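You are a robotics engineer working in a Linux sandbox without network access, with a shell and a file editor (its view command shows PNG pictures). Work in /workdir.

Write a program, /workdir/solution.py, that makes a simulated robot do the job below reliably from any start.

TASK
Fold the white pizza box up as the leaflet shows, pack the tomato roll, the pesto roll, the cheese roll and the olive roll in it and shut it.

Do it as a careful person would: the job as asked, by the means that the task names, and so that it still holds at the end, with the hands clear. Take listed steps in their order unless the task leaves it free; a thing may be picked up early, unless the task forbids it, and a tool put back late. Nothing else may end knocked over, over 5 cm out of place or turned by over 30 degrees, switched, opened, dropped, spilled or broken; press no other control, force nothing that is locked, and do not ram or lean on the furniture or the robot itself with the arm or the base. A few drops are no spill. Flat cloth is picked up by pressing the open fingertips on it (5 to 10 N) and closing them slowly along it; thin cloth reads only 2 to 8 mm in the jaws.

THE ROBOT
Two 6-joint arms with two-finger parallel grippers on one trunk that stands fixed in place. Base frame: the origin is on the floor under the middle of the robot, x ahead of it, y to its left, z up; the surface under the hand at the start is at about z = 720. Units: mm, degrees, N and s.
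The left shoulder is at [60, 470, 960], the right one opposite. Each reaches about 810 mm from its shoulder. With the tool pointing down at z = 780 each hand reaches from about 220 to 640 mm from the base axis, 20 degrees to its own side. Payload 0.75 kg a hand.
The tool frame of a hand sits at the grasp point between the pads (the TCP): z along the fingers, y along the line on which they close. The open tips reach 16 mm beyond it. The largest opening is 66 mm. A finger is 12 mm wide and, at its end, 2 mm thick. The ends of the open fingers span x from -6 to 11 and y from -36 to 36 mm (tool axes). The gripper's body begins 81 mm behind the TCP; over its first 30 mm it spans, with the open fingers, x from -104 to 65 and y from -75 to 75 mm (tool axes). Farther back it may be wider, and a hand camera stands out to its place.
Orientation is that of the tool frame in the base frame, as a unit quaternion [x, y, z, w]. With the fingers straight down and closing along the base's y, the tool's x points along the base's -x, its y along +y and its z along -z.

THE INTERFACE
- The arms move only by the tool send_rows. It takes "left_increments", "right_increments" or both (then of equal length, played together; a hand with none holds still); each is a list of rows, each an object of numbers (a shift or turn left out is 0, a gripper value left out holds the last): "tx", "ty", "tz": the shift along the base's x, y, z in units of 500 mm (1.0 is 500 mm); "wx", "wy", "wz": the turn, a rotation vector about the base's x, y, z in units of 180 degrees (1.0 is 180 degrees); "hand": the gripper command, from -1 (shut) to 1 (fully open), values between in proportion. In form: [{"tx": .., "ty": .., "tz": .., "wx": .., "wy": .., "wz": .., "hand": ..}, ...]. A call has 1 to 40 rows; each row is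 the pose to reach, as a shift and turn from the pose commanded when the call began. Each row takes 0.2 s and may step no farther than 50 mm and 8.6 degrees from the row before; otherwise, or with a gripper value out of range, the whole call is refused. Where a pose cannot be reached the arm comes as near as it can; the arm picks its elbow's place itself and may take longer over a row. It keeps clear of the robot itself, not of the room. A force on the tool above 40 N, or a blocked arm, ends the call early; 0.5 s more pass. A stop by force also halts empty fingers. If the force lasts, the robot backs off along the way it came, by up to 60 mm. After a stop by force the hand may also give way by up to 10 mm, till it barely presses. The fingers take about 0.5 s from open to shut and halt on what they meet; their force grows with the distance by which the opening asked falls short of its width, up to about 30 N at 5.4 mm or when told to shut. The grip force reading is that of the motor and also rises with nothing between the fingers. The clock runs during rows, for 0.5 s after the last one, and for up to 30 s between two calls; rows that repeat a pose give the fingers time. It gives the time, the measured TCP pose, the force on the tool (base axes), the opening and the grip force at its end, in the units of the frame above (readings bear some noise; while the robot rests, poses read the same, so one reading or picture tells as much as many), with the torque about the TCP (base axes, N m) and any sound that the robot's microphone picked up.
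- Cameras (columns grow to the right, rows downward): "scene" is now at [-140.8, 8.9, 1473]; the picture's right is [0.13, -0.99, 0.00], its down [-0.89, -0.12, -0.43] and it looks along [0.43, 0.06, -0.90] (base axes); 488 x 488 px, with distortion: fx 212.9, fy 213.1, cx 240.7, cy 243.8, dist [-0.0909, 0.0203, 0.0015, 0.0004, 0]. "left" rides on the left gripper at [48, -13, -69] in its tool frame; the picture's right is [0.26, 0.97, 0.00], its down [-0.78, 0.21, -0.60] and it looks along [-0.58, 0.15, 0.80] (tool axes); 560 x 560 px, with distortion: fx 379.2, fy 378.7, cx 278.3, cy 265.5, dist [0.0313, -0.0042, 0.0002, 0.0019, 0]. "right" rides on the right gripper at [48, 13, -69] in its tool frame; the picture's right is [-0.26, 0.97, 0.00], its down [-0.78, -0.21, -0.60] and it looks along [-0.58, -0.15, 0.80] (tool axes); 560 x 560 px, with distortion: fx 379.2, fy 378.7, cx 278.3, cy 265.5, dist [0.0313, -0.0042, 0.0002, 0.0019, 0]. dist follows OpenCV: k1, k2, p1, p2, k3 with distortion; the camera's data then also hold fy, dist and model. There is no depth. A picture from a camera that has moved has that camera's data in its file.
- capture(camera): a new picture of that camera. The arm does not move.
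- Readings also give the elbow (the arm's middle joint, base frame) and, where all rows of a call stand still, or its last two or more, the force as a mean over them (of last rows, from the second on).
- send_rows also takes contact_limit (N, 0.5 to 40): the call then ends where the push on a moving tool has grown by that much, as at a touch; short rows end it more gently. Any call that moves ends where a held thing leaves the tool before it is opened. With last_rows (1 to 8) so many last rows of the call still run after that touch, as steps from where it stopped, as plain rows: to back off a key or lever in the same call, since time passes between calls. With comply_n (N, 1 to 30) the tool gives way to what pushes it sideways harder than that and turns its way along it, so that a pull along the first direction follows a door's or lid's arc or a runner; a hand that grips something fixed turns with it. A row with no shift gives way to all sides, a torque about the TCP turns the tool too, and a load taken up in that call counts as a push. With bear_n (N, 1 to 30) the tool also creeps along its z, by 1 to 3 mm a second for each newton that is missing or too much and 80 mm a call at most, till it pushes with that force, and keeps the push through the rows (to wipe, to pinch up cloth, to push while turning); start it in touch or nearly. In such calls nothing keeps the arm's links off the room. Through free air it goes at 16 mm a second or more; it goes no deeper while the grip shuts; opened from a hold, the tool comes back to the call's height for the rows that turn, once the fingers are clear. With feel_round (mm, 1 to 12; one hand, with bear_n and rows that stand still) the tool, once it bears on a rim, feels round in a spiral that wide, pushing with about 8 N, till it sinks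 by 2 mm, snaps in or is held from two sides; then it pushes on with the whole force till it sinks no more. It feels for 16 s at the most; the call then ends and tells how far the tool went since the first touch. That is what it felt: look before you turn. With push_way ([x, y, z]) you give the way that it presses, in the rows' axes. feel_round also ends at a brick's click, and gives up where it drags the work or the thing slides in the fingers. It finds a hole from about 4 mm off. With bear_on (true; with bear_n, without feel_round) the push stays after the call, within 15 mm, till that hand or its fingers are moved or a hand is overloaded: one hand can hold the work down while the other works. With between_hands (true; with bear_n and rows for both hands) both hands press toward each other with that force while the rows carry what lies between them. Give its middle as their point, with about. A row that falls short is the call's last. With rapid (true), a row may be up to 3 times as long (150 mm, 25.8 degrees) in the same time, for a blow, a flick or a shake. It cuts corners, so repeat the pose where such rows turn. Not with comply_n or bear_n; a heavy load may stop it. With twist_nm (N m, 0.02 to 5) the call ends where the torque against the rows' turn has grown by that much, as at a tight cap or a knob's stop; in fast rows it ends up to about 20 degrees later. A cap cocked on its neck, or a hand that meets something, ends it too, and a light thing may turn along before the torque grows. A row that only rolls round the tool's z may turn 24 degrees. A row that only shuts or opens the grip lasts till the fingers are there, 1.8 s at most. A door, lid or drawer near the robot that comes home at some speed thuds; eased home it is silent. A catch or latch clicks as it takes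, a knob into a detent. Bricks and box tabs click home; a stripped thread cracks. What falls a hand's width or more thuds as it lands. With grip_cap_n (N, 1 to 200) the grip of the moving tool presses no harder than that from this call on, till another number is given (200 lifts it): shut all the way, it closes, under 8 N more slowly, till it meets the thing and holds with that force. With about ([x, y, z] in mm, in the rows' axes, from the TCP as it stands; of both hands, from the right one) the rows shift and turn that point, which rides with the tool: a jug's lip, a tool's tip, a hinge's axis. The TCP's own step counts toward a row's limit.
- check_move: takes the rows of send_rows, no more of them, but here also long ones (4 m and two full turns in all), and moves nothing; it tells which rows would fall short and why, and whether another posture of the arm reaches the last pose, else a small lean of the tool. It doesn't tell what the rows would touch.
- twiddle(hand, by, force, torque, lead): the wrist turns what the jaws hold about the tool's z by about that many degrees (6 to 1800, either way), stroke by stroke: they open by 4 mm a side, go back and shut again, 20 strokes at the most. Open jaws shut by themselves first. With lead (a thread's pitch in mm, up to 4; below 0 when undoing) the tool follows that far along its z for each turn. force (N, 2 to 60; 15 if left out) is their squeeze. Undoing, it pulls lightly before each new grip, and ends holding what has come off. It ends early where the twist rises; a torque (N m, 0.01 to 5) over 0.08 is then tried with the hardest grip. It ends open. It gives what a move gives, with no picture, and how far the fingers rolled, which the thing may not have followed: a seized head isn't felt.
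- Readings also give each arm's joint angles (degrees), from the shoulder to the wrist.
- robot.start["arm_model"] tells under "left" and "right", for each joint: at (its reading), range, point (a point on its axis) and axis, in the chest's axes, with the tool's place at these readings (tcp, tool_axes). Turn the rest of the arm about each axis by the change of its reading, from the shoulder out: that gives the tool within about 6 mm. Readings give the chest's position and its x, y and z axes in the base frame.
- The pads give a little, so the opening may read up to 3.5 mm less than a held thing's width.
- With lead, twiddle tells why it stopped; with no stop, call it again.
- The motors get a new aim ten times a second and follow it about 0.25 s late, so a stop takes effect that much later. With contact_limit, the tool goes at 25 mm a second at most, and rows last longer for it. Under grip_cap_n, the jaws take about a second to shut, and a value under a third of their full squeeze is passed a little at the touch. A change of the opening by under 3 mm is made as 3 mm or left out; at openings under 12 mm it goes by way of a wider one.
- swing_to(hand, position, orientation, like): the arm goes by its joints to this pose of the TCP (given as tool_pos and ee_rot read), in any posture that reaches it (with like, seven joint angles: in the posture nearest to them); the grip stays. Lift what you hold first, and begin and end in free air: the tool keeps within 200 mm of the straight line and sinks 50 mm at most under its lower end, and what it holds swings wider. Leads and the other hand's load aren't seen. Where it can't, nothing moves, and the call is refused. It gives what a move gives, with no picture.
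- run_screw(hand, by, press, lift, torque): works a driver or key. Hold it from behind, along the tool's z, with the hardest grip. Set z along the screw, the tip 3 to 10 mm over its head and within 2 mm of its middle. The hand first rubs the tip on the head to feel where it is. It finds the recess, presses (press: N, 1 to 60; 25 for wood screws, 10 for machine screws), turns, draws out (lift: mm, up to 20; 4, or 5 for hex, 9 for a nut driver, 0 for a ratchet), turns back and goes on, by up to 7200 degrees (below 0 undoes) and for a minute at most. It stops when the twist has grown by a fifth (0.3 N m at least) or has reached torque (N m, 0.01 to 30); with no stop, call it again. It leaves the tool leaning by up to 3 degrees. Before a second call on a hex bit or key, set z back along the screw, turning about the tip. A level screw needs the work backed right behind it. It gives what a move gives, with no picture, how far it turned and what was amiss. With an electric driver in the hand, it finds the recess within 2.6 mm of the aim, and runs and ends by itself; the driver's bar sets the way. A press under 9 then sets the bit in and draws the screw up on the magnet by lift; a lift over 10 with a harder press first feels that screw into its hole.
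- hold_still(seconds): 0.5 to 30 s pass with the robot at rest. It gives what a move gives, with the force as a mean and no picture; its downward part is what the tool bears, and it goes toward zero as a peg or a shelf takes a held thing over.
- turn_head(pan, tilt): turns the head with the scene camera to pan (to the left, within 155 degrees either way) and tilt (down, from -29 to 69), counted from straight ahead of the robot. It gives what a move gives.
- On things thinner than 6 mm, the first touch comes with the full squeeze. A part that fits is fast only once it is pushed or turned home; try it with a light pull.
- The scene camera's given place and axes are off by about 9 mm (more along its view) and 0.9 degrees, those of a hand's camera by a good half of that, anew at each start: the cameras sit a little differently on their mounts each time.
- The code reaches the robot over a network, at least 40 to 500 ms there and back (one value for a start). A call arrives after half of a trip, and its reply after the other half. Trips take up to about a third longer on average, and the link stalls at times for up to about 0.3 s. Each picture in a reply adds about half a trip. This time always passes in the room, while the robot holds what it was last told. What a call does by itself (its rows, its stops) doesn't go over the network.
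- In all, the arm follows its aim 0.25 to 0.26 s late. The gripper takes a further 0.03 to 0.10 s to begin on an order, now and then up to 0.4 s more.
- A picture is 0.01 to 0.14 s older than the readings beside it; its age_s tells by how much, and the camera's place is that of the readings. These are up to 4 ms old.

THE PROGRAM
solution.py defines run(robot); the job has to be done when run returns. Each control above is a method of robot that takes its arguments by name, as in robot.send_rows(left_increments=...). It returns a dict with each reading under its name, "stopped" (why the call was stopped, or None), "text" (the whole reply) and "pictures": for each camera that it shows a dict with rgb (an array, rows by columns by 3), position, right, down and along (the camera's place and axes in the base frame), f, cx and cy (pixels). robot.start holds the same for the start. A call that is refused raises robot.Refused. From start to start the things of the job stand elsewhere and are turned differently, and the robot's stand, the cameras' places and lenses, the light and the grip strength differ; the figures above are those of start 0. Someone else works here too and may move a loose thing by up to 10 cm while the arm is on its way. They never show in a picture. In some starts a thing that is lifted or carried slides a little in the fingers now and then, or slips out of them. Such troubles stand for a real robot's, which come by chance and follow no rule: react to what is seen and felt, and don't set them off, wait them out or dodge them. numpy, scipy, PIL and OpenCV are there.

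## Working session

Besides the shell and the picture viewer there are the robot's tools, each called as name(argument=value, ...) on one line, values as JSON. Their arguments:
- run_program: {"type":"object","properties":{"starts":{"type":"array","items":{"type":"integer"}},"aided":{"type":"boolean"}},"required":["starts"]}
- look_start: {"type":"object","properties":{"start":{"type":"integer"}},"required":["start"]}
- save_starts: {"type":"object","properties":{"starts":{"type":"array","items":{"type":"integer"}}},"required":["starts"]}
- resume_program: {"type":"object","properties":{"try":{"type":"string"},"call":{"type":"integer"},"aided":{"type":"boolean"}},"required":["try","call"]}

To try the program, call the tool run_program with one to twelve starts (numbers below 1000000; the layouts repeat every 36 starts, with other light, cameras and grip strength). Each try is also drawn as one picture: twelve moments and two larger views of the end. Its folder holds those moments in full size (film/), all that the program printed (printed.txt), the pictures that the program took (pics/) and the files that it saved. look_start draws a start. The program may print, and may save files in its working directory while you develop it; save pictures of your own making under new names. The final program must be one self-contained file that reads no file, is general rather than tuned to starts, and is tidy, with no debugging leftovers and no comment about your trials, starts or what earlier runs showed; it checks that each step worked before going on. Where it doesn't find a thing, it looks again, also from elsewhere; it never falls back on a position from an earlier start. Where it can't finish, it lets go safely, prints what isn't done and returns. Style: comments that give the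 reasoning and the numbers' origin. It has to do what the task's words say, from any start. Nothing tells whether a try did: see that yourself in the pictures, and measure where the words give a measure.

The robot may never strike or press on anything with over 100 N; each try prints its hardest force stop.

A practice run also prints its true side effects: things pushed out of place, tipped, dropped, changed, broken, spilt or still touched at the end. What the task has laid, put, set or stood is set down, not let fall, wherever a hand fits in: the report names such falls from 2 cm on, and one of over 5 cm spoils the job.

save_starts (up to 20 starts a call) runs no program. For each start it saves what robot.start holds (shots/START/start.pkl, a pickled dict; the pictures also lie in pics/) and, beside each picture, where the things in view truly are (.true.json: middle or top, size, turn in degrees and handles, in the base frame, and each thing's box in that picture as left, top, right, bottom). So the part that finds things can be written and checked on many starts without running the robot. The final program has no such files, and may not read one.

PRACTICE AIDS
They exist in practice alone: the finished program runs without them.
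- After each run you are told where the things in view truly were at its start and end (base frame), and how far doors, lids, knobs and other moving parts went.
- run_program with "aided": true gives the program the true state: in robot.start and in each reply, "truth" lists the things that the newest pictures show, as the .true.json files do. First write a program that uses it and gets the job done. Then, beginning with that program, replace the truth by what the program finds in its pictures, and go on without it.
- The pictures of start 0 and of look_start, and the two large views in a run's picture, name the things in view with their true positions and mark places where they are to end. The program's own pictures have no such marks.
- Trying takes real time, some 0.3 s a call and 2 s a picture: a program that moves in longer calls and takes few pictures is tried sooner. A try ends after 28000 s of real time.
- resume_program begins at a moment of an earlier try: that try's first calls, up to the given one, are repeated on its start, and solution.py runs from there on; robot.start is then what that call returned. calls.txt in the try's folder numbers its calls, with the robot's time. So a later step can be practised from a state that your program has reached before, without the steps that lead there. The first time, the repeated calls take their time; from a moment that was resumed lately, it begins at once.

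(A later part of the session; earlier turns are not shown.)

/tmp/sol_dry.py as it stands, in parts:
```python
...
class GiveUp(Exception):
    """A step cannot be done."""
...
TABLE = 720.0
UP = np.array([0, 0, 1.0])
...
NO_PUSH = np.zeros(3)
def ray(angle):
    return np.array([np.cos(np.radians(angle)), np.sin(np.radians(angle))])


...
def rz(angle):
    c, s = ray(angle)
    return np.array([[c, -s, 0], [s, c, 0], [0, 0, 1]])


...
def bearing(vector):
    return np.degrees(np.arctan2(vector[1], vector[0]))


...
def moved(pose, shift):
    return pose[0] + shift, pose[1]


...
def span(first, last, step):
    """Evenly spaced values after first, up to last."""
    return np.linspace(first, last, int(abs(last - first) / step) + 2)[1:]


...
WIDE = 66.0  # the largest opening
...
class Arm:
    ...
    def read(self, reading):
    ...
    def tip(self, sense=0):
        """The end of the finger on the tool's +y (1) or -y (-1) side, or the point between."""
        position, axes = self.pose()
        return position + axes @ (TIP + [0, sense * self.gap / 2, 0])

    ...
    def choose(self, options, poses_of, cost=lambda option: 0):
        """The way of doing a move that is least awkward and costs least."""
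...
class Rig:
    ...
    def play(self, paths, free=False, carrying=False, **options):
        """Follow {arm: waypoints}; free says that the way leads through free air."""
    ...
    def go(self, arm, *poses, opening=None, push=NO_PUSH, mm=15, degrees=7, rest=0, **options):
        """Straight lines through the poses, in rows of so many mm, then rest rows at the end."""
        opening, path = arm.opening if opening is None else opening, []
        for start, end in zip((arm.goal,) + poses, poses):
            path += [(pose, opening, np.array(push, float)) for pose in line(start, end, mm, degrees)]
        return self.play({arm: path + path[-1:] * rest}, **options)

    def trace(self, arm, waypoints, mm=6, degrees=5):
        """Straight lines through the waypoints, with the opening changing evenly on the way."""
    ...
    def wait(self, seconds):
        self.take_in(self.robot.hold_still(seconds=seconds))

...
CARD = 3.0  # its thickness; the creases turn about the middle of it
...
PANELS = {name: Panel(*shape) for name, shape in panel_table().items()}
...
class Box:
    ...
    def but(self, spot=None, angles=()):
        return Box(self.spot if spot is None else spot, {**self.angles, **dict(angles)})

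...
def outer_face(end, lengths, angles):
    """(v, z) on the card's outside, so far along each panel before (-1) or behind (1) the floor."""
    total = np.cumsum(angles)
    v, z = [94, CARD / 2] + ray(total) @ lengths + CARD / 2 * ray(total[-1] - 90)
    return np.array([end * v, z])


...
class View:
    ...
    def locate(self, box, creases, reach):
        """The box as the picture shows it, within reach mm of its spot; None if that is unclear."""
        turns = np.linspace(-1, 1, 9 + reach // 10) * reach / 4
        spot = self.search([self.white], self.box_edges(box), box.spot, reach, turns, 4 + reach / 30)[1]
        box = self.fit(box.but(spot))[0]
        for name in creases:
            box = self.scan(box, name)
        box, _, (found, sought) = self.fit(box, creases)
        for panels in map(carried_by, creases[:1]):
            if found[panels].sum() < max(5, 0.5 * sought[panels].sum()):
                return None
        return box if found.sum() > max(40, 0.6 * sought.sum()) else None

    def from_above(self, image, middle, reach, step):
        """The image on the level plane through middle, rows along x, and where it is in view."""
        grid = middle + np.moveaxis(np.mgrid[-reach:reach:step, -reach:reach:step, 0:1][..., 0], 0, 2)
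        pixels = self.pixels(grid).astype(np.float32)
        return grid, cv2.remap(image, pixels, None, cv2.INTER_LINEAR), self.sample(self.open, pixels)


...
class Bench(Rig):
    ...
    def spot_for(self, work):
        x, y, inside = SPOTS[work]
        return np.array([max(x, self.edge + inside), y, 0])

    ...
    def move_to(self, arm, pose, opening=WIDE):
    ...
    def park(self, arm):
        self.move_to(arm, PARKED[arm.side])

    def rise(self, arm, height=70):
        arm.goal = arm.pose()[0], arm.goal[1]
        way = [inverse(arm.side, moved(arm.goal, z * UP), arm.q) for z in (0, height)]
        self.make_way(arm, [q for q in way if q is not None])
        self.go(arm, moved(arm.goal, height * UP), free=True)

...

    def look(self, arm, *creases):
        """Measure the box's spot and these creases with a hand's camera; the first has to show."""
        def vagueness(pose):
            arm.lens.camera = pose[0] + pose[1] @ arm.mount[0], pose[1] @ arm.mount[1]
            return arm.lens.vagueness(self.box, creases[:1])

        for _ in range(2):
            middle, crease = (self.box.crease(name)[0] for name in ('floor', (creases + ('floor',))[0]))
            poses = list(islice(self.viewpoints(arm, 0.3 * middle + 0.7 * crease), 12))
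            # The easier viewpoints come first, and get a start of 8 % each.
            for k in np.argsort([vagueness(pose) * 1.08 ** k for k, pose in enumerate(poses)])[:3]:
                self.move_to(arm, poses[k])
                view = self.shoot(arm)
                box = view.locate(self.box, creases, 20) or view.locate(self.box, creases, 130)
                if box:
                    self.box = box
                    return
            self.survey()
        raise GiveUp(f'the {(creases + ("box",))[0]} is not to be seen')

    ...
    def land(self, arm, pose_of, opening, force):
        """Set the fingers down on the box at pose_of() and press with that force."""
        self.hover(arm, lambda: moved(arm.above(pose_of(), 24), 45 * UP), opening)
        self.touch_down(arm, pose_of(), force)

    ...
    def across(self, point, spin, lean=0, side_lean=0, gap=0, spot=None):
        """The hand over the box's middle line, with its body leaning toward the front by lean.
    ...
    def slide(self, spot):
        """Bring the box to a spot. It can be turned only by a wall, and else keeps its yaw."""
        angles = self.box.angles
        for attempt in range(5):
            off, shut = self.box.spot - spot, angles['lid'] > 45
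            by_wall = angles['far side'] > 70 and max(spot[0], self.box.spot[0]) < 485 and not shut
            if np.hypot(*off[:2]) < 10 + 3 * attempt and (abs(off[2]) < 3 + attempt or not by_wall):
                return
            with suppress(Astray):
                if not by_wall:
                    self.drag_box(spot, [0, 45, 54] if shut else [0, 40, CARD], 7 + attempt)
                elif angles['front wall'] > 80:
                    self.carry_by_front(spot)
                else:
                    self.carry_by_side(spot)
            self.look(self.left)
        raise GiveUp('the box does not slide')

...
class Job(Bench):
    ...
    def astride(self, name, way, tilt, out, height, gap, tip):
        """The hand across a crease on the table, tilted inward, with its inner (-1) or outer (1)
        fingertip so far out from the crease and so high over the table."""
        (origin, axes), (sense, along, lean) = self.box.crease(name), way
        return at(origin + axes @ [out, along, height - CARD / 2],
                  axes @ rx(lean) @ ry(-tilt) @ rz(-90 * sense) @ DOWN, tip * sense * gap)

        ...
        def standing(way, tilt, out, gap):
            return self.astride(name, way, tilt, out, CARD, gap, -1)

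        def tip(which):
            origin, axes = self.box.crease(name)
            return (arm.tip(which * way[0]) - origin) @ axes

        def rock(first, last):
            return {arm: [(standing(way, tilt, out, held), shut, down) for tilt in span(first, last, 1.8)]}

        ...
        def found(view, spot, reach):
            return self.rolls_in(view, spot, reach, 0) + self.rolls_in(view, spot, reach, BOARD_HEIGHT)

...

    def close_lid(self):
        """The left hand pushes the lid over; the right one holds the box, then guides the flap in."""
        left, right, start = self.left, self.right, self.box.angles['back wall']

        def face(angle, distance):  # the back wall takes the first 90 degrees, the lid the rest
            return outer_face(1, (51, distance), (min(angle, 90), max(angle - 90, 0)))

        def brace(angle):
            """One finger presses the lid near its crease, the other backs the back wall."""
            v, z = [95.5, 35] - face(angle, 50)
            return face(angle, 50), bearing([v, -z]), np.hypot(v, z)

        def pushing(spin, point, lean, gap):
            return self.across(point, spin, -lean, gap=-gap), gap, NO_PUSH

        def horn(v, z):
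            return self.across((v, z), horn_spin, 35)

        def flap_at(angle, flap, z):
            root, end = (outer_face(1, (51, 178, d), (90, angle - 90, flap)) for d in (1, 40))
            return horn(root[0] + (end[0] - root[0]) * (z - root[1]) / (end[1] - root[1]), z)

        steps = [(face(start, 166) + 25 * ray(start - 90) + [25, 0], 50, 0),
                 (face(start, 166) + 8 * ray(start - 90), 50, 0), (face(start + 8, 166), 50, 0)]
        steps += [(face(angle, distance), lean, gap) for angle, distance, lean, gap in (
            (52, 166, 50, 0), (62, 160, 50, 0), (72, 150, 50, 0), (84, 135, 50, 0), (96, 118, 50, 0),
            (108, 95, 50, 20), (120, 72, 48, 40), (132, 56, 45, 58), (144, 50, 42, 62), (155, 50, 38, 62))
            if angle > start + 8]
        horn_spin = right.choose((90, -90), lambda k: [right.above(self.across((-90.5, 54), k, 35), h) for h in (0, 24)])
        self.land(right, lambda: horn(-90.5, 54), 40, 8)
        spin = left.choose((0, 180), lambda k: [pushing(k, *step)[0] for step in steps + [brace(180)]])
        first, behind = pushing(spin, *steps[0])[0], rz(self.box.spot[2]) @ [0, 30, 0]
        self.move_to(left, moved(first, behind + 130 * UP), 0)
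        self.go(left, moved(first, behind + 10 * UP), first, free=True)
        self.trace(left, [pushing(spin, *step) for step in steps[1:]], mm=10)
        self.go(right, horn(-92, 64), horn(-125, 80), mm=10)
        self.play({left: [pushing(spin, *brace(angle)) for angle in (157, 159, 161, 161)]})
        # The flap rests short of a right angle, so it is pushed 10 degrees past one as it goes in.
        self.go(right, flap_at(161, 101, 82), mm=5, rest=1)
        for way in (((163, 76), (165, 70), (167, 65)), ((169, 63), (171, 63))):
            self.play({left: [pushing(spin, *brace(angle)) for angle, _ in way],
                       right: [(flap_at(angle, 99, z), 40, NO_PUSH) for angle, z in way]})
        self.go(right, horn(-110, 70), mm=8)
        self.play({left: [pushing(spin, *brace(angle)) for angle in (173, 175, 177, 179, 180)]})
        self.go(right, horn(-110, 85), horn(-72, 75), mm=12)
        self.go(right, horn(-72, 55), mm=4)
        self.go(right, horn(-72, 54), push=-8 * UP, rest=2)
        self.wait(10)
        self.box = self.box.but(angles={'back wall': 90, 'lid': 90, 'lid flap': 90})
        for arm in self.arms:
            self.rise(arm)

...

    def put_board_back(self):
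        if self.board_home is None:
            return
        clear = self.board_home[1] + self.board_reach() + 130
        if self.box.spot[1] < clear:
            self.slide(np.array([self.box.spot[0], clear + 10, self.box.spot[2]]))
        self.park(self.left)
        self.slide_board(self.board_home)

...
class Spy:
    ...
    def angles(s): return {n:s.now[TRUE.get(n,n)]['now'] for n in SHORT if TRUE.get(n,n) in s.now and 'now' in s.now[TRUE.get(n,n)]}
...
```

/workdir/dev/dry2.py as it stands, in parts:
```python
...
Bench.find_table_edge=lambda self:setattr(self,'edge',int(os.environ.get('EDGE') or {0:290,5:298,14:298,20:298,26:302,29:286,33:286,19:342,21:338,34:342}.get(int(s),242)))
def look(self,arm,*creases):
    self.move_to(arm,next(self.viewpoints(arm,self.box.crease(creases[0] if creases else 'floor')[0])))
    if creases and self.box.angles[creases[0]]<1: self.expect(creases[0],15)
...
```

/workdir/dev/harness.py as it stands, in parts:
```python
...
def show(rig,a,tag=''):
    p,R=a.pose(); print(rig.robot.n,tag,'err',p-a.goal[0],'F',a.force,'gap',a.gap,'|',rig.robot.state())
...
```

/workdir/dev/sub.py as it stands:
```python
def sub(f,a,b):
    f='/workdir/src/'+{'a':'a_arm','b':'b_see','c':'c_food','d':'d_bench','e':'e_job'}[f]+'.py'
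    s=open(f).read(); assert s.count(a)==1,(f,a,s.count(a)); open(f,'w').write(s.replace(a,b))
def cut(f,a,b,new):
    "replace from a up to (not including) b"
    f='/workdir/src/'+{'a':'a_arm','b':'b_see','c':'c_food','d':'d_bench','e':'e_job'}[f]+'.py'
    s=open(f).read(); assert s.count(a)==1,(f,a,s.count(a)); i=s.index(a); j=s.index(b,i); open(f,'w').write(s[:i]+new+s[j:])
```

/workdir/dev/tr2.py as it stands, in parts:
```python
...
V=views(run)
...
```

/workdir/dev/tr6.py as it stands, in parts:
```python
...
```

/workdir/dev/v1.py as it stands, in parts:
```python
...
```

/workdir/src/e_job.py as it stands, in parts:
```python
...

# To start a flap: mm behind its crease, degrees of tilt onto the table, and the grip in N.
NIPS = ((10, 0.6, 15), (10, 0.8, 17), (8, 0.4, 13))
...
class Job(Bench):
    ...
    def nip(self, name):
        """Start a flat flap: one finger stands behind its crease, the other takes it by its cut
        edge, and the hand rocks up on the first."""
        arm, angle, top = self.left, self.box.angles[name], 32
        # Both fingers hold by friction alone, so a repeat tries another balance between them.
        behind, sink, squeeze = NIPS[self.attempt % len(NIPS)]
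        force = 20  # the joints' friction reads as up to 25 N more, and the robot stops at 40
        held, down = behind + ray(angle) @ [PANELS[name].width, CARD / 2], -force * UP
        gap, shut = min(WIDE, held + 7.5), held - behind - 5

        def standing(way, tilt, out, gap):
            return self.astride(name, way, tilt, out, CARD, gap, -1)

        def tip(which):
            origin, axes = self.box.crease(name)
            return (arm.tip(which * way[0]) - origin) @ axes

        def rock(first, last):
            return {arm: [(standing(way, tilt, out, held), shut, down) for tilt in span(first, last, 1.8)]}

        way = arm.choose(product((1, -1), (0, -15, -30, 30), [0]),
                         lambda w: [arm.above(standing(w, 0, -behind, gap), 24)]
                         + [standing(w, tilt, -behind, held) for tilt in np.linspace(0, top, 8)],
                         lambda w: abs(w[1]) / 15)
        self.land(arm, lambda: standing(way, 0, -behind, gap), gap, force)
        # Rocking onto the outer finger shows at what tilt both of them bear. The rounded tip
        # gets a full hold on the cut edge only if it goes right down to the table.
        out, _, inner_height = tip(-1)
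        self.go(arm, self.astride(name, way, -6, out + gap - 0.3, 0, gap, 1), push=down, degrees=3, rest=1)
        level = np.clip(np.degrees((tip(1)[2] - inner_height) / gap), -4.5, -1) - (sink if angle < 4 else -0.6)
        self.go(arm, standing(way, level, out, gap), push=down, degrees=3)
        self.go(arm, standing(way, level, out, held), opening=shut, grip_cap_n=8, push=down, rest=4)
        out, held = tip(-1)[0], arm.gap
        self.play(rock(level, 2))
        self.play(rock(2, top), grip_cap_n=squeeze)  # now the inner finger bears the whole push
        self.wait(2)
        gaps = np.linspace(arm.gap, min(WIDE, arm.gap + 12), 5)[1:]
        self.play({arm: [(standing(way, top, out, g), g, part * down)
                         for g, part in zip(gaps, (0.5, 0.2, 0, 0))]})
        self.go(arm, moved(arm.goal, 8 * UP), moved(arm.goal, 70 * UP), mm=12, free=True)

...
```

```bash
cd /workdir && python3 - <<'E'
exec(open('/workdir/dev/sub.py').read())
cut('e','    def close_lid(self):','    def put_board_back','''    def close_lid(self):
        """The left hand pushes the lid over; the right one holds the box, then guides the flap in."""
        left, right, start, lead = self.left, self.right, self.box.angles['back wall'], 0

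        def face(angle, distance):  # the back wall takes the first 90 degrees, the lid the rest
            return outer_face(1, (51, distance), (min(angle, 90), max(angle - 90, 0)))

        def brace(angle):
            """One finger presses the lid near its crease, the other backs the back wall."""
            v, z = [95.5, 35] - face(angle, 50)
            return face(angle, 50) + [0, lead], bearing([v, -z]), np.hypot(v, z)

        def pushing(spin, point, lean, gap):
            return self.across(point, spin, -lean, gap=-gap), gap, NO_PUSH

        def horn(point, corner=-1):
            """The right hand with the upper (1) or lower (-1) corner of its fingers' ends at (v, z)."""
            return self.across(point - corner * 6 * ray(42), horn_spin, 42)

        def on_flap(angle, flap):
            """On the flap's outside, 25 mm from its crease or else just over the front wall."""
            root, point = (outer_face(1, (51, 178, d), (90, angle - 90, flap)) for d in (1, 25))
            return horn(point + (root - point) * max(0, 67 - point[1]) / (root[1] - point[1]), 1)

        def lower(angle, guided=False):
            """The soft wrist trails by up to 10 mm under the creases' load, so it is led by that."""
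            nonlocal lead
            self.play({left: [pushing(spin, *brace(angle))],
                       **({right: [(on_flap(min(angle, 171), 101), 40, NO_PUSH)]} if guided else {})})
            miss = TABLE + face(angle, 50)[1] - left.tip(-ray(spin)[0])[2]
            lead = np.clip(lead + 0.7 * miss, -14, 3)

        steps = [(face(start, 166) + 25 * ray(start - 90) + [25, 0], 50, 0),
                 (face(start, 166) + 8 * ray(start - 90), 50, 0), (face(start + 8, 166), 50, 0)]
        steps += [(face(angle, distance), lean, gap) for angle, distance, lean, gap in (
            (52, 166, 50, 0), (62, 160, 50, 0), (72, 150, 50, 0), (84, 135, 50, 0), (96, 118, 50, 0),
            (108, 95, 50, 20), (120, 72, 48, 40), (132, 56, 45, 58), (144, 50, 42, 62), (155, 50, 38, 62))
            if angle > start + 8]
        horn_spin = right.choose((90, -90), lambda k: [self.across((-86, z), k, 42) for z in (58, 110)])
        self.land(right, lambda: horn([-91, 54]), 40, 8)
        spin = left.choose((0, 180), lambda k: [pushing(k, *step)[0] for step in steps + [brace(180)]])
        first, behind = pushing(spin, *steps[0])[0], rz(self.box.spot[2]) @ [0, 30, 0]
        self.move_to(left, moved(first, behind + 130 * UP), 0)
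        self.go(left, moved(first, behind + 10 * UP), first, free=True)
        self.trace(left, [pushing(spin, *step) for step in steps[1:]], mm=10)
        self.go(right, horn([-97, 62]), horn([-135, 76]), mm=10)
        for angle in (156, 158, 160, 160):
            lower(angle)
        # The flap rests short of a right angle, and needs 7 degrees more than one to clear the wall.
        flaps = np.linspace(self.box.angles['lid flap'] - 30, 101, 8)
        self.go(right, moved(on_flap(160, flaps[0]), -0.6 * behind), free=True)
        self.go(right, *(on_flap(160, flap) for flap in flaps), mm=6)
        for angle in (160, 162, 164, 166, 168, 170, 172, 173):
            lower(angle, True)
        self.go(right, horn([-115, 66]), mm=8)
        for angle in (175, 177, 179):
            lower(angle)
        self.go(right, horn([-115, 82]), horn([-74, 74]), mm=12)
        self.go(right, horn([-74, 53]), mm=4)
        self.go(right, right.goal, push=-8 * UP, rest=2)
        self.wait(10)
        # The hands leave on ways that would also clear a lid that springs up again.
        self.box = self.box.but(angles=SPRUNG)
        self.rise(left, 110)
        self.park(left)
        self.go(right, horn([-80, 66]), horn([-150, 110]), mm=6)
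        self.park(right)

    def shut(self):
        for _ in range(4):
            with suppress(Astray):
                self.slide(self.spot_for('rolls'))
                self.look(self.left, 'back wall', 'lid', 'lid flap')
                self.close_lid()
                self.look(self.left, 'lid', 'back wall', 'lid flap', or_else=SHUT)
            if self.box.angles['back wall'] + self.box.angles['lid'] > 175:
                return
        raise GiveUp('the lid does not stay shut')

''')
sub('e',"SLOTS = ","SHUT = {'back wall': 90, 'lid': 90, 'lid flap': 90}\nSPRUNG = {'back wall': 53, 'lid': 55, 'lid flap': 50}  # how the creases rest if the lid won't hold\nSLOTS = ")
sub('d',"def look(self, arm, *creases):","def look(self, arm, *creases, or_else=None):")
sub('d','''a hand's camera; the first has to show."""''','''a hand's camera; the first has to show.

        The creases may also have the angles or_else, instead of those expected.
        """''')
sub('d','''                box = view.locate(self.box, creases, 20) or view.locate(self.box, creases, 130)
                if box:
                    self.box = box
                    return
''','''                guesses = [self.box] + [self.box.but(angles=or_else)] * bool(or_else)
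                for reach in (20, 130):
                    share, box = max((view.locate(guess, creases, reach) for guess in guesses), key=lambda b: b[0])
                    if share > 0.6:
                        self.box = box
                        return
''')
sub('b','''within reach mm of its spot; None if that is unclear."""''','''within reach mm of its spot, after the share of its edges found."""''')
cut('b','        for panels in map(carried_by','    def from_above','''        for panels in map(carried_by, creases[:1]):
            if found[panels].sum() < max(5, 0.5 * sought[panels].sum()):
                return 0, box
        return found.sum() / max(66, sought.sum()), box

''')
sub('d',"angles['lid'] > 45","angles['lid'] > 75")
E
sed -i 's/def look(self,arm,\*creases):/def look(self,arm,*creases,or_else=None):\n    if or_else: self.box=self.box.but(angles=or_else)/' dev/dry2.py
cat src/*.py dev/rig.py > /tmp/sol_dry.py; for s in 19 3; do SOL=/tmp/sol_dry.py python3 dev/dry2.py $s 2>&1 | tail -7 | cut -c1-250; done; dev/mk - 080_start127 745
```

```text
== pack ck377 t780 
 close_lid(F1)
== shut ck415 t852 
 drag_box(F1)
== put_board_back ck435 t893 
END 
DRY OK 437 calls 897 s
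== pack ck357 t755 
 close_lid(F2)
== shut ck395 t828 

== put_board_back ck395 t828 
END 
DRY OK 397 calls 832 s
```

resume_program(try="080_start127", call=745, aided=true)

```text
start 127: the program ran to its end; ended at 1445 s after 2 calls; force stops 0; side effects: roll board was pushed out of place; picture: runs/081_start127/film.png
truly, at the start (base frame, mm): white pizza box middle [538.0, 346.0, 721.0], turned 5.0 degrees; tomato roll middle [553.0, -86.0, 742.0], turned -78.0 degrees; white pizza box inside top [538.0, 348.0, 723.0], turned 5.0 degrees; pesto roll middle [535.0, 2.0, 742.0], turned 2.0 degrees; cheese roll middle [459.0, -105.0, 742.0], turned 82.0 degrees; olive roll middle [441.0, -17.0, 742.0], turned 162.0 degrees; white pizza box left side middle [414.0, 336.0, 721.0], turned to 0.0 degrees (shut 90.0, open 0.0); white pizza box left front ear middle [424.0, 216.0, 721.0], turned to -0.0 degrees (shut 90.0, open 0.0); white pizza box front wall middle [548.0, 226.0, 721.0], turned to -0.0 degrees (shut 90.0, open 0.0); white pizza box wall top middle [550.0, 198.0, 721.0], turned to -0.0 degrees (shut 90.0, open 0.0); white pizza box left back ear middle [405.0, 455.0, 721.0], turned to 0.0 degrees (shut 90.0, open 0.0); white pizza box back wall middle [529.0, 465.0, 721.0], turned to -0.0 degrees (shut 90.0, open 0.0); white pizza box inner wall middle [553.0, 169.0, 721.0], turned to -0.0 degrees (shut 90.0, open 0.0); white pizza box right side middle [663.0, 356.0, 721.0], turned to 0.0 degrees (shut 90.0, open 0.0); white pizza box right front ear middle [672.0, 236.0, 721.0], turned to -0.0 degrees (shut 90.0, open 0.0); white pizza box right back ear middle [653.0, 475.0, 721.0], turned to 0.0 degrees (shut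 90.0, open 0.0)
truly, at the end (base frame, mm): white pizza box middle [434.0, 10.0, 721.0], turned 0.0 degrees; tomato roll middle [476.0, 48.0, 733.0], turned -84.0 degrees; white pizza box inside top [434.0, 12.0, 723.0], turned 0.0 degrees; pesto roll middle [394.0, 55.0, 733.0], turned 60.0 degrees; cheese roll middle [475.0, -26.0, 733.0], turned -158.0 degrees; olive roll middle [396.0, -17.0, 733.0], turned -168.0 degrees; white pizza box lid flap middle [436.0, 288.0, 869.0], turned to 75.4 degrees (shut 90.0, open 0.0); white pizza box left front ear middle [364.0, -80.0, 748.0], turned to 89.6 degrees (shut 90.0, open 0.0); white pizza box wall top middle [434.0, -81.0, 773.0], turned to 81.5 degrees (shut 90.0, open 0.0); white pizza box lid middle [436.0, 221.0, 800.0], turned to -0.8 degrees (shut 90.0, open 0.0); white pizza box left lid wing middle [340.0, 213.0, 818.0], turned to 88.2 degrees (shut 90.0, open 0.0); white pizza box left side middle [335.0, 11.0, 747.0], turned to 88.9 degrees (shut 90.0, open 0.0); white pizza box right lid wing middle [531.0, 212.0, 818.0], turned to 87.4 degrees (shut 90.0, open 0.0); white pizza box inner wall middle [434.0, -77.0, 748.0], turned to 97.6 degrees (shut 90.0, open 0.0); white pizza box front wall middle [434.0, -84.0, 747.0], turned to 89.5 degrees (shut 90.0, open 0.0); white pizza box left back ear middle [364.0, 102.0, 748.0], turned to 89.6 degrees (shut 90.0, open 0.0)
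truly, parts that move: white pizza box left side turns from 90 (shut) to 0 (open) degrees: 0 at the start, 0 to 88.9 on the way, 88.9 at the end; white pizza box left front ear turns from 90 (shut) to 0 (open) degrees: -0 at the start, -0 to 89.6 on the way, 89.6 at the end; white pizza box front wall turns from 90 (shut) to 0 (open) degrees: -0 at the start, -0 to 89.5 on the way, 89.5 at the end; white pizza box wall top turns from 90 (shut) to 0 (open) degrees: -0 at the start, -0 to 81.5 on the way, 81.5 at the end; white pizza box left back ear turns from 90 (shut) to 0 (open) degrees: 0 at the start, 0 to 89.6 on the way, 89.6 at the end; white pizza box back wall turns from 90 (shut) to 0 (open) degrees: -0 at the start, -0 to 34.4 on the way, 34.4 at the end; white pizza box inner wall turns from 90 (shut) to 0 (open) degrees: -0 at the start, -0 to 97.6 on the way, 97.6 at the end; white pizza box right side turns from 90 (shut) to 0 (open) degrees: 0 at the start, 0 to 88.9 on the way, 88.9 at the end

FAILED 747 TypeError("'NoneType' object is not iterable") ['shut:1700', 'g:1764', 'look:1017', 'but:543'] [434.0, 10.0] y0 FW90 WT82 IW98 L-1 LF75 FWG87 NS89 NWG88 NFE90 NBE90
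```

```bash
cd /workdir && python3 - <<'E'
exec(open('/workdir/dev/sub.py').read())
sub('d',"guesses = [self.box] + [self.box.but(angles=or_else)] * bool(or_else)","guesses = [self.box, self.box.but(angles=or_else)] if or_else else [self.box]")
E
dev/mk - 080_start127 745
```

```text
(no output)
```

resume_program(try="080_start127", call=745, aided=true)

```text
start 127: the program ran to its end; ended at 1602 s after 81 calls; force stops 0; side effects: none; picture: runs/082_start127/film.png
truly, at the start (base frame, mm): white pizza box middle [538.0, 346.0, 721.0], turned 5.0 degrees; tomato roll middle [553.0, -86.0, 742.0], turned -78.0 degrees; white pizza box inside top [538.0, 348.0, 723.0], turned 5.0 degrees; pesto roll middle [535.0, 2.0, 742.0], turned 2.0 degrees; cheese roll middle [459.0, -105.0, 742.0], turned 82.0 degrees; olive roll middle [441.0, -17.0, 742.0], turned 162.0 degrees; white pizza box left side middle [414.0, 336.0, 721.0], turned to 0.0 degrees (shut 90.0, open 0.0); white pizza box left front ear middle [424.0, 216.0, 721.0], turned to -0.0 degrees (shut 90.0, open 0.0); white pizza box front wall middle [548.0, 226.0, 721.0], turned to -0.0 degrees (shut 90.0, open 0.0); white pizza box wall top middle [550.0, 198.0, 721.0], turned to -0.0 degrees (shut 90.0, open 0.0); white pizza box left back ear middle [405.0, 455.0, 721.0], turned to 0.0 degrees (shut 90.0, open 0.0); white pizza box back wall middle [529.0, 465.0, 721.0], turned to -0.0 degrees (shut 90.0, open 0.0); white pizza box inner wall middle [553.0, 169.0, 721.0], turned to -0.0 degrees (shut 90.0, open 0.0); white pizza box right side middle [663.0, 356.0, 721.0], turned to 0.0 degrees (shut 90.0, open 0.0); white pizza box right front ear middle [672.0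, 236.0, 721.0], turned to -0.0 degrees (shut 90.0, open 0.0); white pizza box right back ear middle [653.0, 475.0, 721.0], turned to 0.0 degrees (shut 90.0, open 0.0)
truly, at the end (base frame, mm): white pizza box middle [439.0, 216.0, 721.0], turned 0.0 degrees; white pizza box back wall middle [440.0, 311.0, 747.0], turned to 87.6 degrees (shut 90.0, open 0.0); white pizza box lid middle [439.0, 223.0, 769.0], turned to 94.5 degrees (shut 90.0, open 0.0); white pizza box left lid wing middle [344.0, 221.0, 749.0], turned to 88.2 degrees (shut 90.0, open 0.0); white pizza box left side middle [340.0, 217.0, 747.0], turned to 89.6 degrees (shut 90.0, open 0.0); white pizza box right lid wing middle [534.0, 220.0, 749.0], turned to 88.0 degrees (shut 90.0, open 0.0); white pizza box right side middle [538.0, 215.0, 747.0], turned to 89.6 degrees (shut 90.0, open 0.0); white pizza box wall top middle [439.0, 125.0, 773.0], turned to 81.5 degrees (shut 90.0, open 0.0); white pizza box left front ear middle [369.0, 126.0, 747.0], turned to 89.6 degrees (shut 90.0, open 0.0); white pizza box lid flap middle [439.0, 133.0, 745.0], turned to 85.3 degrees (shut 90.0, open 0.0); white pizza box inner wall middle [439.0, 129.0, 748.0], turned to 97.6 degrees (shut 90.0, open 0.0)
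truly, parts that move: white pizza box left side turns from 90 (shut) to 0 (open) degrees: 0 at the start, 0 to 89.6 on the way, 89.6 at the end; white pizza box left front ear turns from 90 (shut) to 0 (open) degrees: -0 at the start, -0 to 89.6 on the way, 89.6 at the end; white pizza box front wall turns from 90 (shut) to 0 (open) degrees: -0 at the start, -0 to 89.6 on the way, 89.5 at the end; white pizza box wall top turns from 90 (shut) to 0 (open) degrees: -0 at the start, -0 to 81.5 on the way, 81.5 at the end; white pizza box left back ear turns from 90 (shut) to 0 (open) degrees: 0 at the start, 0 to 91.1 on the way, 89.5 at the end; white pizza box back wall turns from 90 (shut) to 0 (open) degrees: -0 at the start, -0 to 90.5 on the way, 87.6 at the end; white pizza box inner wall turns from 90 (shut) to 0 (open) degrees: -0 at the start, -0 to 97.6 on the way, 97.6 at the end; white pizza box right side turns from 90 (shut) to 0 (open) degrees: 0 at the start, 0 to 89.6 on the way, 89.6 at the end
 747lookl [-3  4  0] BW35/nan L-2/-1 LF81/75; close_lid(F21) 788lookl [-1  3  0] L88/92 BW89/90 LF88/88;
== shut ck788 t1536 [435.0, 9.0] y0 FW90 WT82 IW98 BW90 L92 LF88 FBE91 NS90 NWG88 NBE91
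 drag_box(F25) 799lookl [-3  8  0]; 802board [ 431. -269.   27.] [426.0, -273.0]; 813board [482. -70.  14.] [486.0, -74.0]; 824board [488. -56.  13.] [495.0, -58.0];
== put_board_back ck824 t1597 [439.0, 216.0] y0 FW90 WT82 IW98 BW88 L94 LF85 FBE90 NS90 NWG88 NFE90
END [439.0, 216.0] y0 WT82 IW98 BW88 L94 LF85 FS90 FWG88 FBE90 NS90 NWG88 NFE90
```

View /workdir/runs/082_start127/film.png

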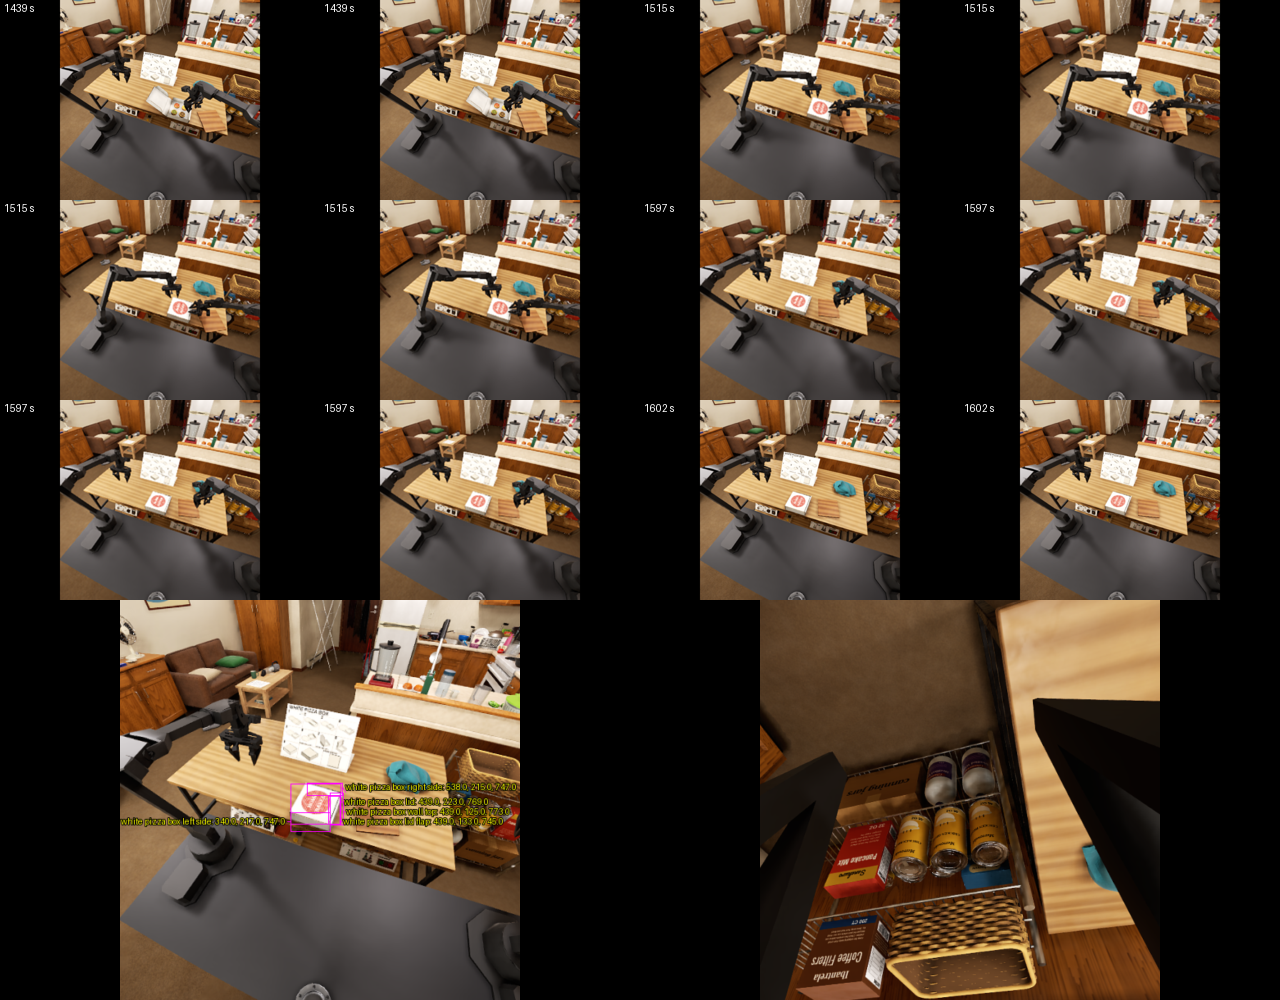

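```bash
cd /workdir && python3 dev/tr6.py 082:127 756 799 'back wall' lid 'lid flap' | cut -c1-170; mkdir -p dev/keep; cat src/*.py > dev/keep/v1.py
```

```text
756 trace [-0. 78. 80.] [-11.  10.   8.] g58 [ -2. -85.  57.] [ 0.  1. 13.] g40 [434.0, 10.0] 0.0 L39 BW90
757 trace [-0. 73. 61.] [-12.   9.   8.] g61 [ -2. -85.  57.] [-1.  1. 12.] g40 [434.0, 10.0] 0.0 BW90 LF75 L60
758 close_lid [-0. 73. 60.] [-10.   9.   7.] g61 [  -0. -129.   82.] [11.  7. -8.] g40 [434.0, 10.0] 0.0 BW90 LF75 L61
759 lower [-0. 72. 58.] [ 3. -4.  6.] g61 [  -0. -129.   82.] [11.  7. -9.] g40 [435.0, 10.0] 0.0 BW90 LF75 L62
760 lower [-1. 72. 54.] [-12.  11.   8.] g61 [  -0. -129.   82.] [12.  7. -9.] g40 [435.0, 10.0] 0.0 BW90 LF75 L67
761 lower [-1. 71. 53.] [-12.  10.   7.] g61 [  -1. -129.   82.] [12.  8. -9.] g40 [435.0, 10.0] 0.0 BW90 LF75 L70
762 lower [-1. 71. 52.] [-9. 10.  6.] g61 [  -1. -129.   82.] [11.  7. -8.] g40 [435.0, 10.0] 0.0 BW90 LF75 L70
763 close_lid [-1. 71. 52.] [-10.   9.   6.] g61 [  -1. -116.   99.] [-1. -0. -8.] g40 [435.0, 10.0] 0.0 BW90 LF75 L70
764 close_lid [-1. 72. 52.] [-10.  10.   6.] g61 [  0. -85.  85.] [-11. -11.   5.] g40 [435.0, 10.0] 0.0 LF96 BW89 L72
765 lower [-1. 72. 52.] [-10.   9.   7.] g61 [  0. -85.  85.] [-10. -11.   6.] g40 [435.0, 10.0] 0.0 LF97 BW89 L72
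766 lower [-1. 72. 51.] [-11.  11.   5.] g61 [  1. -86.  79.] [ 2. -0.  4.] g40 [435.0, 10.0] 0.0 LF94 BW88 L76
767 lower [-0. 72. 50.] [-14.  12.   6.] g58 [ -1. -87.  72.] [ 1. -2.  5.] g40 [435.0, 10.0] 0.0 LF93 BW88 L78
768 lower [-2. 73. 49.] [-9.  8.  4.] g58 [ -1. -87.  66.] [ 1. -1.  5.] g40 [434.0, 10.0] 0.0 LF92 BW87 L82
769 lower [-1. 72. 50.] [-14.  12.   4.] g58 [ -1. -88.  63.] [ 1. -1.  5.] g40 [435.0, 10.0] 0.0 LF92 BW87 L82
770 lower [-1. 72. 51.] [-13.  11.   4.] g58 [ -0. -88.  63.] [-3. -0. -0.] g40 [435.0, 10.0] 0.0 LF92 BW87 L81
771 lower [-1. 71. 50.] [-14.  12.   6.] g58 [ -0. -88.  63.] [ 2.  0. -1.] g40 [435.0, 10.0] 0.0 LF93 BW88 L82
772 lower [-1. 71. 48.] [-14.  12.   6.] g58 [ -0. -88.  63.] [ 2.  1. -2.] g40 [435.0, 10.0] 0.0 LF92 BW88 L84
773 close_lid [-1. 71. 48.] [-15.  12.   6.] g58 [  -1. -109.   71.] [12.  9. -8.] g40 [435.0, 10.0] 0.0 BW88 LF92 L85
774 lower [-0. 70. 47.] [-14.  12.   6.] g58 [  -1. -109.   71.] [12.  9. -8.] g40 [435.0, 10.0] 0.0 BW88 LF92 L86
775 lower [-0. 70. 45.] [-15.  12.   7.] g55 [  -1. -109.   71.] [12.  8. -8.] g40 [435.0, 10.0] 0.0 BW89 LF91 L89
776 lower [-0. 70. 45.] [-13.  12.   7.] g55 [  -1. -109.   71.] [11.  9. -9.] g40 [435.0, 10.0] 0.0 BW89 LF90 L90
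777 close_lid [-1. 70. 45.] [-13.  13.   6.] g55 [ -2. -68.  78.] [-11.  -8.   4.] g40 [435.0, 10.0] 0.0 BW89 LF90 L90
778 close_lid [-1. 70. 44.] [-12.  11.   5.] g55 [ -2. -67.  58.] [-10.  -7.   7.] g40 [435.0, 10.0] 0.0 BW89 LF89 L91
779 close_lid [-1. 70. 43.] [-12.  10.   4.] g55 [ -2. -69.  51.] [-0. -1.  5.] g40 [435.0, 10.0] 0.0 BW90 LF88 L92
780 wait [-1. 70. 43.] [-12.  10.   3.] g55 [ -2. -69.  51.] [-1. -0.  7.] g40 [435.0, 10.0] 0.0 BW90 LF88 L92
781 rise [ -1.  71. 154.] [-2.  2. -9.] g55 [ -2. -69.  51.] [-2. -1.  5.] g40 [435.0, 10.0] 0.0 LF88 L92
782 travel [-95. 458. 283.] [14. -1.  2.] g66 [ -2. -69.  51.] [-1. -1.  6.] g40 [435.0, 10.0] 0.0 LF88 L92
783 close_lid [-95. 458. 283.] [15. -1.  2.] g66 [  -0. -144.  116.] [12.  7. -7.] g40 [435.0, 9.0] 0.0 LF88 L92
784 travel [-95. 458. 283.] [14. -2.  3.] g66 [ -94. -484.  284.] [11.  1.  3.] g66 [435.0, 9.0] 0.0
785 travel [-175.   83.  280.] [-9. 17. -6.] g66 [ -96. -484.  284.] [10.  0.  0.] g66 [435.0, 9.0] 0.0 L92 BW90 LF88
787 travel [-150.   -1.  280.] [-7. 16. -6.] g66 [ -96. -484.  284.] [10.  1.  1.] g66 [435.0, 9.0] 0.0 L92 BW90 LF88
789 travel [-150.   -1.  280.] [-7. 15. -5.] g66 [ -96. -485.  284.] [11. -0.  0.] g66 [435.0, 9.0] 0.0 L92 BW90 LF88
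790 travel [  1.  44. 119.] [-19.  19.   1.] g66 [ -97. -483.  285.] [12.  0.  1.] g66 [435.0, 9.0] 0.0 L92 BW90 LF88
792 touch_down [-3. 43. 81.] [ 5. -5.  6.] g66 [ -97. -483.  285.] [11.  0.  1.] g66 [435.0, 9.0] 0.0 L92 BW90 LF88
793 touch_down [-4. 44. 63.] [ 4. -5.  6.] g66 [ -97. -483.  285.] [11. -1.  1.] g66 [435.0, 9.0] 0.0 L92 BW90 LF88
794 touch_down [-6. 46. 54.] [ 8. -8. 10.] g66 [ -97. -483.  285.] [11. -0.  1.] g66 [435.0, 9.0] 0.0 L92 BW90 LF88
795 touch_down [-6. 46. 54.] [ 13. -16.  14.] g66 [ -97. -483.  285.] [11.  1.  1.] g66 [435.0, 9.0] 0.0 L93 BW90 LF88
796 drag [ -2. 252.  54.] [ 12. -14.  14.] g64 [ -97. -483.  285.] [11.  1.  1.] g66 [440.0, 212.0] -1.0 L94 BW88 LF85
797 rise [ -3. 252. 124.] [ -2.   2. -10.] g66 [ -97. -483.  285.] [11.  1.  2.] g66 [439.0, 216.0] 0.0 L94 BW88 LF85
798 travel [-102.  -92.  194.] [-1.  2. -9.] g66 [ -99. -693.  285.] [10.  1.  2.] g66 [439.0, 216.0] 0.0 LF85 L94 BW88
```

```bash
cd /workdir && python3 dev/tr2.py 078:127 'lid flap' 550 557;python3 dev/tr2.py 078:127 'lid flap' 567 573; python3 dev/tr2.py 078:127 'lid flap' 583 590; echo; python3 dev/tr2.py 078:127 'inner wall' 451 457; python3 dev/tr2.py 078:127 'inner wall' 467 473
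```

```text
550 touch_down g58.7 S0 [-6.4, 3.8] [52.3, 4.1] t0.3 s0.0 [ 0. -7. 16.] 0.1 [421.0, 74.0]
551 touch_down g58.8 S0 [-6.4, 3.5] [52.4, 3.8] t0.3 s0.1 [ -2. -14.  24.] 0.2 [421.0, 74.0]
552 nip g58.0 S0 [-4.6, 6.1] [53.1, 0.5] t-5.6 s0.1 [ -3. -12.  31.] 0.2 [421.0, 74.0]
553 nip g58.2 S0 [-5.3, 4.1] [52.8, 0.8] t-3.3 s-0.0 [-0. 11. 26.] 0.2 [421.0, 74.0]
554 nip g55.7 S6 [-2.9, 3.6] [52.7, 0.7] t-2.9 s-0.0 [ 6.  5. 29.] 0.2 [421.0, 75.0]
555 nip g43.3 S3 [-2.5, 3.4] [40.7, 4.7] t1.7 s-0.1 [-5.  5. 27.] 0.3 [421.0, 75.0]
556 nip g35.3 S0 [-1.1, 4.1] [29.3, 22.0] t30.4 s-0.3 [ 2. 12. 22.] 0.3 [421.0, 76.0]
557 wait g35.3 S0 [-1.2, 4.1] [29.2, 22.0] t30.4 s-0.3 [ 3. 11. 23.] 0.3 [421.0, 76.0]
567 touch_down g59.1 S0 [-6.9, 3.4] [52.2, 3.4] t0.0 s-0.0 [ -0. -14.  23.] 0.3 [421.0, 76.0]
568 nip g58.0 S0 [-5.5, 6.2] [52.2, 0.6] t-5.6 s-0.0 [-2. -7. 29.] 0.3 [421.0, 76.0]
569 nip g58.2 S0 [-5.9, 4.2] [52.2, 0.6] t-3.5 s-0.1 [-0. 11. 28.] 0.3 [421.0, 76.0]
570 nip g53.9 S7 [-1.5, 3.6] [52.4, 0.7] t-3.0 s0.1 [ 8. 12. 27.] 0.3 [421.0, 77.0]
571 nip g40.5 S4 [-0.7, 3.6] [39.8, 4.8] t1.7 s-0.1 [-5.  7. 21.] 0.3 [421.0, 78.0]
572 nip g34.9 S0 [0.4, 4.1] [30.5, 21.6] t30.1 s-0.3 [ 3. 11. 22.] 0.3 [421.0, 79.0]
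573 wait g34.9 S0 [0.4, 4.1] [30.5, 21.7] t30.2 s-0.3 [ 2. 11. 22.] 0.3 [421.0, 79.0]
583 touch_down g56.8 S0 [-4.9, 3.5] [51.9, 3.6] t0.1 s-0.1 [-1. -9. 22.] 0.3 [422.0, 79.0]
584 nip g55.9 S0 [-2.9, 6.2] [52.7, 0.6] t-5.8 s0.1 [ -4. -11.  28.] 0.3 [422.0, 79.0]
585 nip g56.1 S0 [-3.9, 4.0] [52.1, 0.7] t-3.3 s-0.0 [-0.  9. 25.] 0.3 [422.0, 79.0]
586 nip g45.1 S6 [-1.7, 3.2] [43.4, 0.8] t-3.1 s-0.0 [ 2.  7. 25.] 0.3 [422.0, 79.0]
587 nip g44.9 S6 [-1.8, 3.6] [43.1, 5.0] t1.8 s0.1 [ 2.  6. 26.] 5.7 [422.0, 79.0]
588 nip g41.3 S7 [0.3, 4.2] [35.8, 25.4] t30.8 s-0.2 [10. 14. 31.] 34.8 [422.0, 79.0]
589 wait g41.3 S8 [0.3, 4.2] [35.7, 25.5] t30.9 s-0.2 [10. 15. 30.] 35.0 [422.0, 79.0]
590 nip g43.1 S0 [-0.9, 4.7] [35.8, 27.3] t31.7 s-0.0 [-4. -3.  5.] 14.5 [422.0, 79.0]

451 touch_down g65.0 S0 [-7.5, 3.0] [57.4, 3.0] t0.0 s0.4 [13. 12. 23.] 0.1 [413.0, 251.0]
452 nip g65.1 S0 [-7.3, 6.8] [57.4, 0.2] t-5.8 s-0.3 [-17. -13.  23.] 0.1 [413.0, 251.0]
453 nip g64.7 S0 [-7.0, 3.9] [57.6, 0.1] t-3.4 s-0.2 [13. 10. 26.] 0.1 [413.0, 251.0]
454 nip g58.9 S6 [-3.2, 2.6] [55.7, 0.1] t-2.5 s0.1 [16. 11. 20.] 0.1 [413.0, 251.0]
455 nip g53.9 S6 [-2.9, 2.6] [51.0, 3.8] t1.3 s-0.1 [14. 12. 26.] 2.7 [413.0, 251.0]
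456 nip g52.6 S13 [-3.5, 3.4] [41.5, 30.7] t31.3 s-0.2 [ 6.  8. 25.] 24.9 [413.0, 251.0]
457 wait g52.5 S13 [-3.6, 3.5] [41.2, 30.8] t31.4 s-0.1 [ 3.  4. 23.] 26.8 [413.0, 251.0]
467 touch_down g63.6 S0 [-10.1, 3.0] [53.5, 2.6] t-0.3 s0.2 [19. 16. 23.] 8.8 [414.0, 250.0]
468 nip g63.8 S0 [-10.2, 6.8] [53.3, 0.3] t-5.9 s-0.1 [-16. -12.  22.] 8.8 [414.0, 250.0]
469 nip g65.7 S0 [-11.9, 3.1] [53.8, 0.4] t-2.3 s-0.1 [18. 15. 24.] 8.8 [414.0, 250.0]
470 nip g60.1 S7 [-11.7, 3.1] [48.4, 1.0] t-2.0 s-0.1 [17. 15. 26.] 9.3 [414.0, 250.0]
471 nip g59.9 S6 [-11.7, 3.0] [48.2, 4.6] t1.5 s0.1 [19. 16. 23.] 12.3 [414.0, 250.0]
472 nip g49.3 S10 [-6.8, 4.1] [35.3, 29.8] t31.3 s0.0 [12. 11. 21.] 37.3 [414.0, 253.0]
473 wait g49.3 S10 [-6.8, 4.1] [35.3, 29.8] t31.4 s0.0 [12. 12. 20.] 38.4 [414.0, 253.0]
```

```bash
cd /workdir && python3 - <<'E'
exec(open('/workdir/dev/sub.py').read())
cut('e',"        # Rocking onto the outer finger shows","        self.wait(2)\n","""        # Rocking onto the outer finger shows at what tilt both of them bear.
        out, _, inner_height = tip(-1)
        self.go(arm, self.astride(name, way, -6, out + gap - 0.3, 0, gap, 1), push=down, degrees=3, rest=1)
        level = np.clip(np.degrees((tip(1)[2] - inner_height) / gap), -4.5, -1)
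        # That finger would stick on the table, so it closes in a little above it. But its rounded
        # tip gets a full hold on the cut edge only when it has gone right down again.
        self.go(arm, standing(way, level + clear, out, gap), push=down, degrees=3, rest=1)
        self.go(arm, standing(way, level + clear, out, held), opening=shut, grip_cap_n=8, push=down, rest=4)
        out, held = tip(-1)[0], arm.gap
        self.play(rock([level - 0.7] * 3 * (angle < 4) + [*span(level + clear, 2, 1.8)]))
        self.play(rock(span(2, top, 1.8)), grip_cap_n=squeeze)  # now the inner finger bears the whole push
""")
sub('e',"""        def rock(first, last):
            return {arm: [(standing(way, tilt, out, held), shut, down) for tilt in span(first, last, 1.8)]}
""","""        def rock(tilts):
            return {arm: [(standing(way, tilt, out, held), shut, down) for tilt in tilts]}
""")
sub('e',"behind, sink, squeeze = NIPS","behind, clear, squeeze = NIPS")
cut('e',"# To start a flap","SHUT =","""# To start a flap: mm behind its crease, degrees of tilt off the table, and the grip in N.
NIPS = ((12, 0.7, 15), (12, 0.3, 17), (10, 1.0, 13))
""")
sub('e',"[level - 0.7] * 3 * (angle < 4)","[level - 0.7] * (3 if angle < 4 else 0)")
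sub('e',"""        held, down = behind + ray(angle) @ [PANELS[name].width, CARD / 2], -force * UP
        gap, shut = min(WIDE, held + 7.5), held - behind - 5
""","""        width, down = ray(angle) @ [PANELS[name].width, CARD / 2], -force * UP
        behind = min(behind, WIDE - width - 5)
        held, gap, shut = width + behind, min(WIDE, width + behind + 7), width - 5
""")
E
dev/mk -
```

```text
(no output)
```

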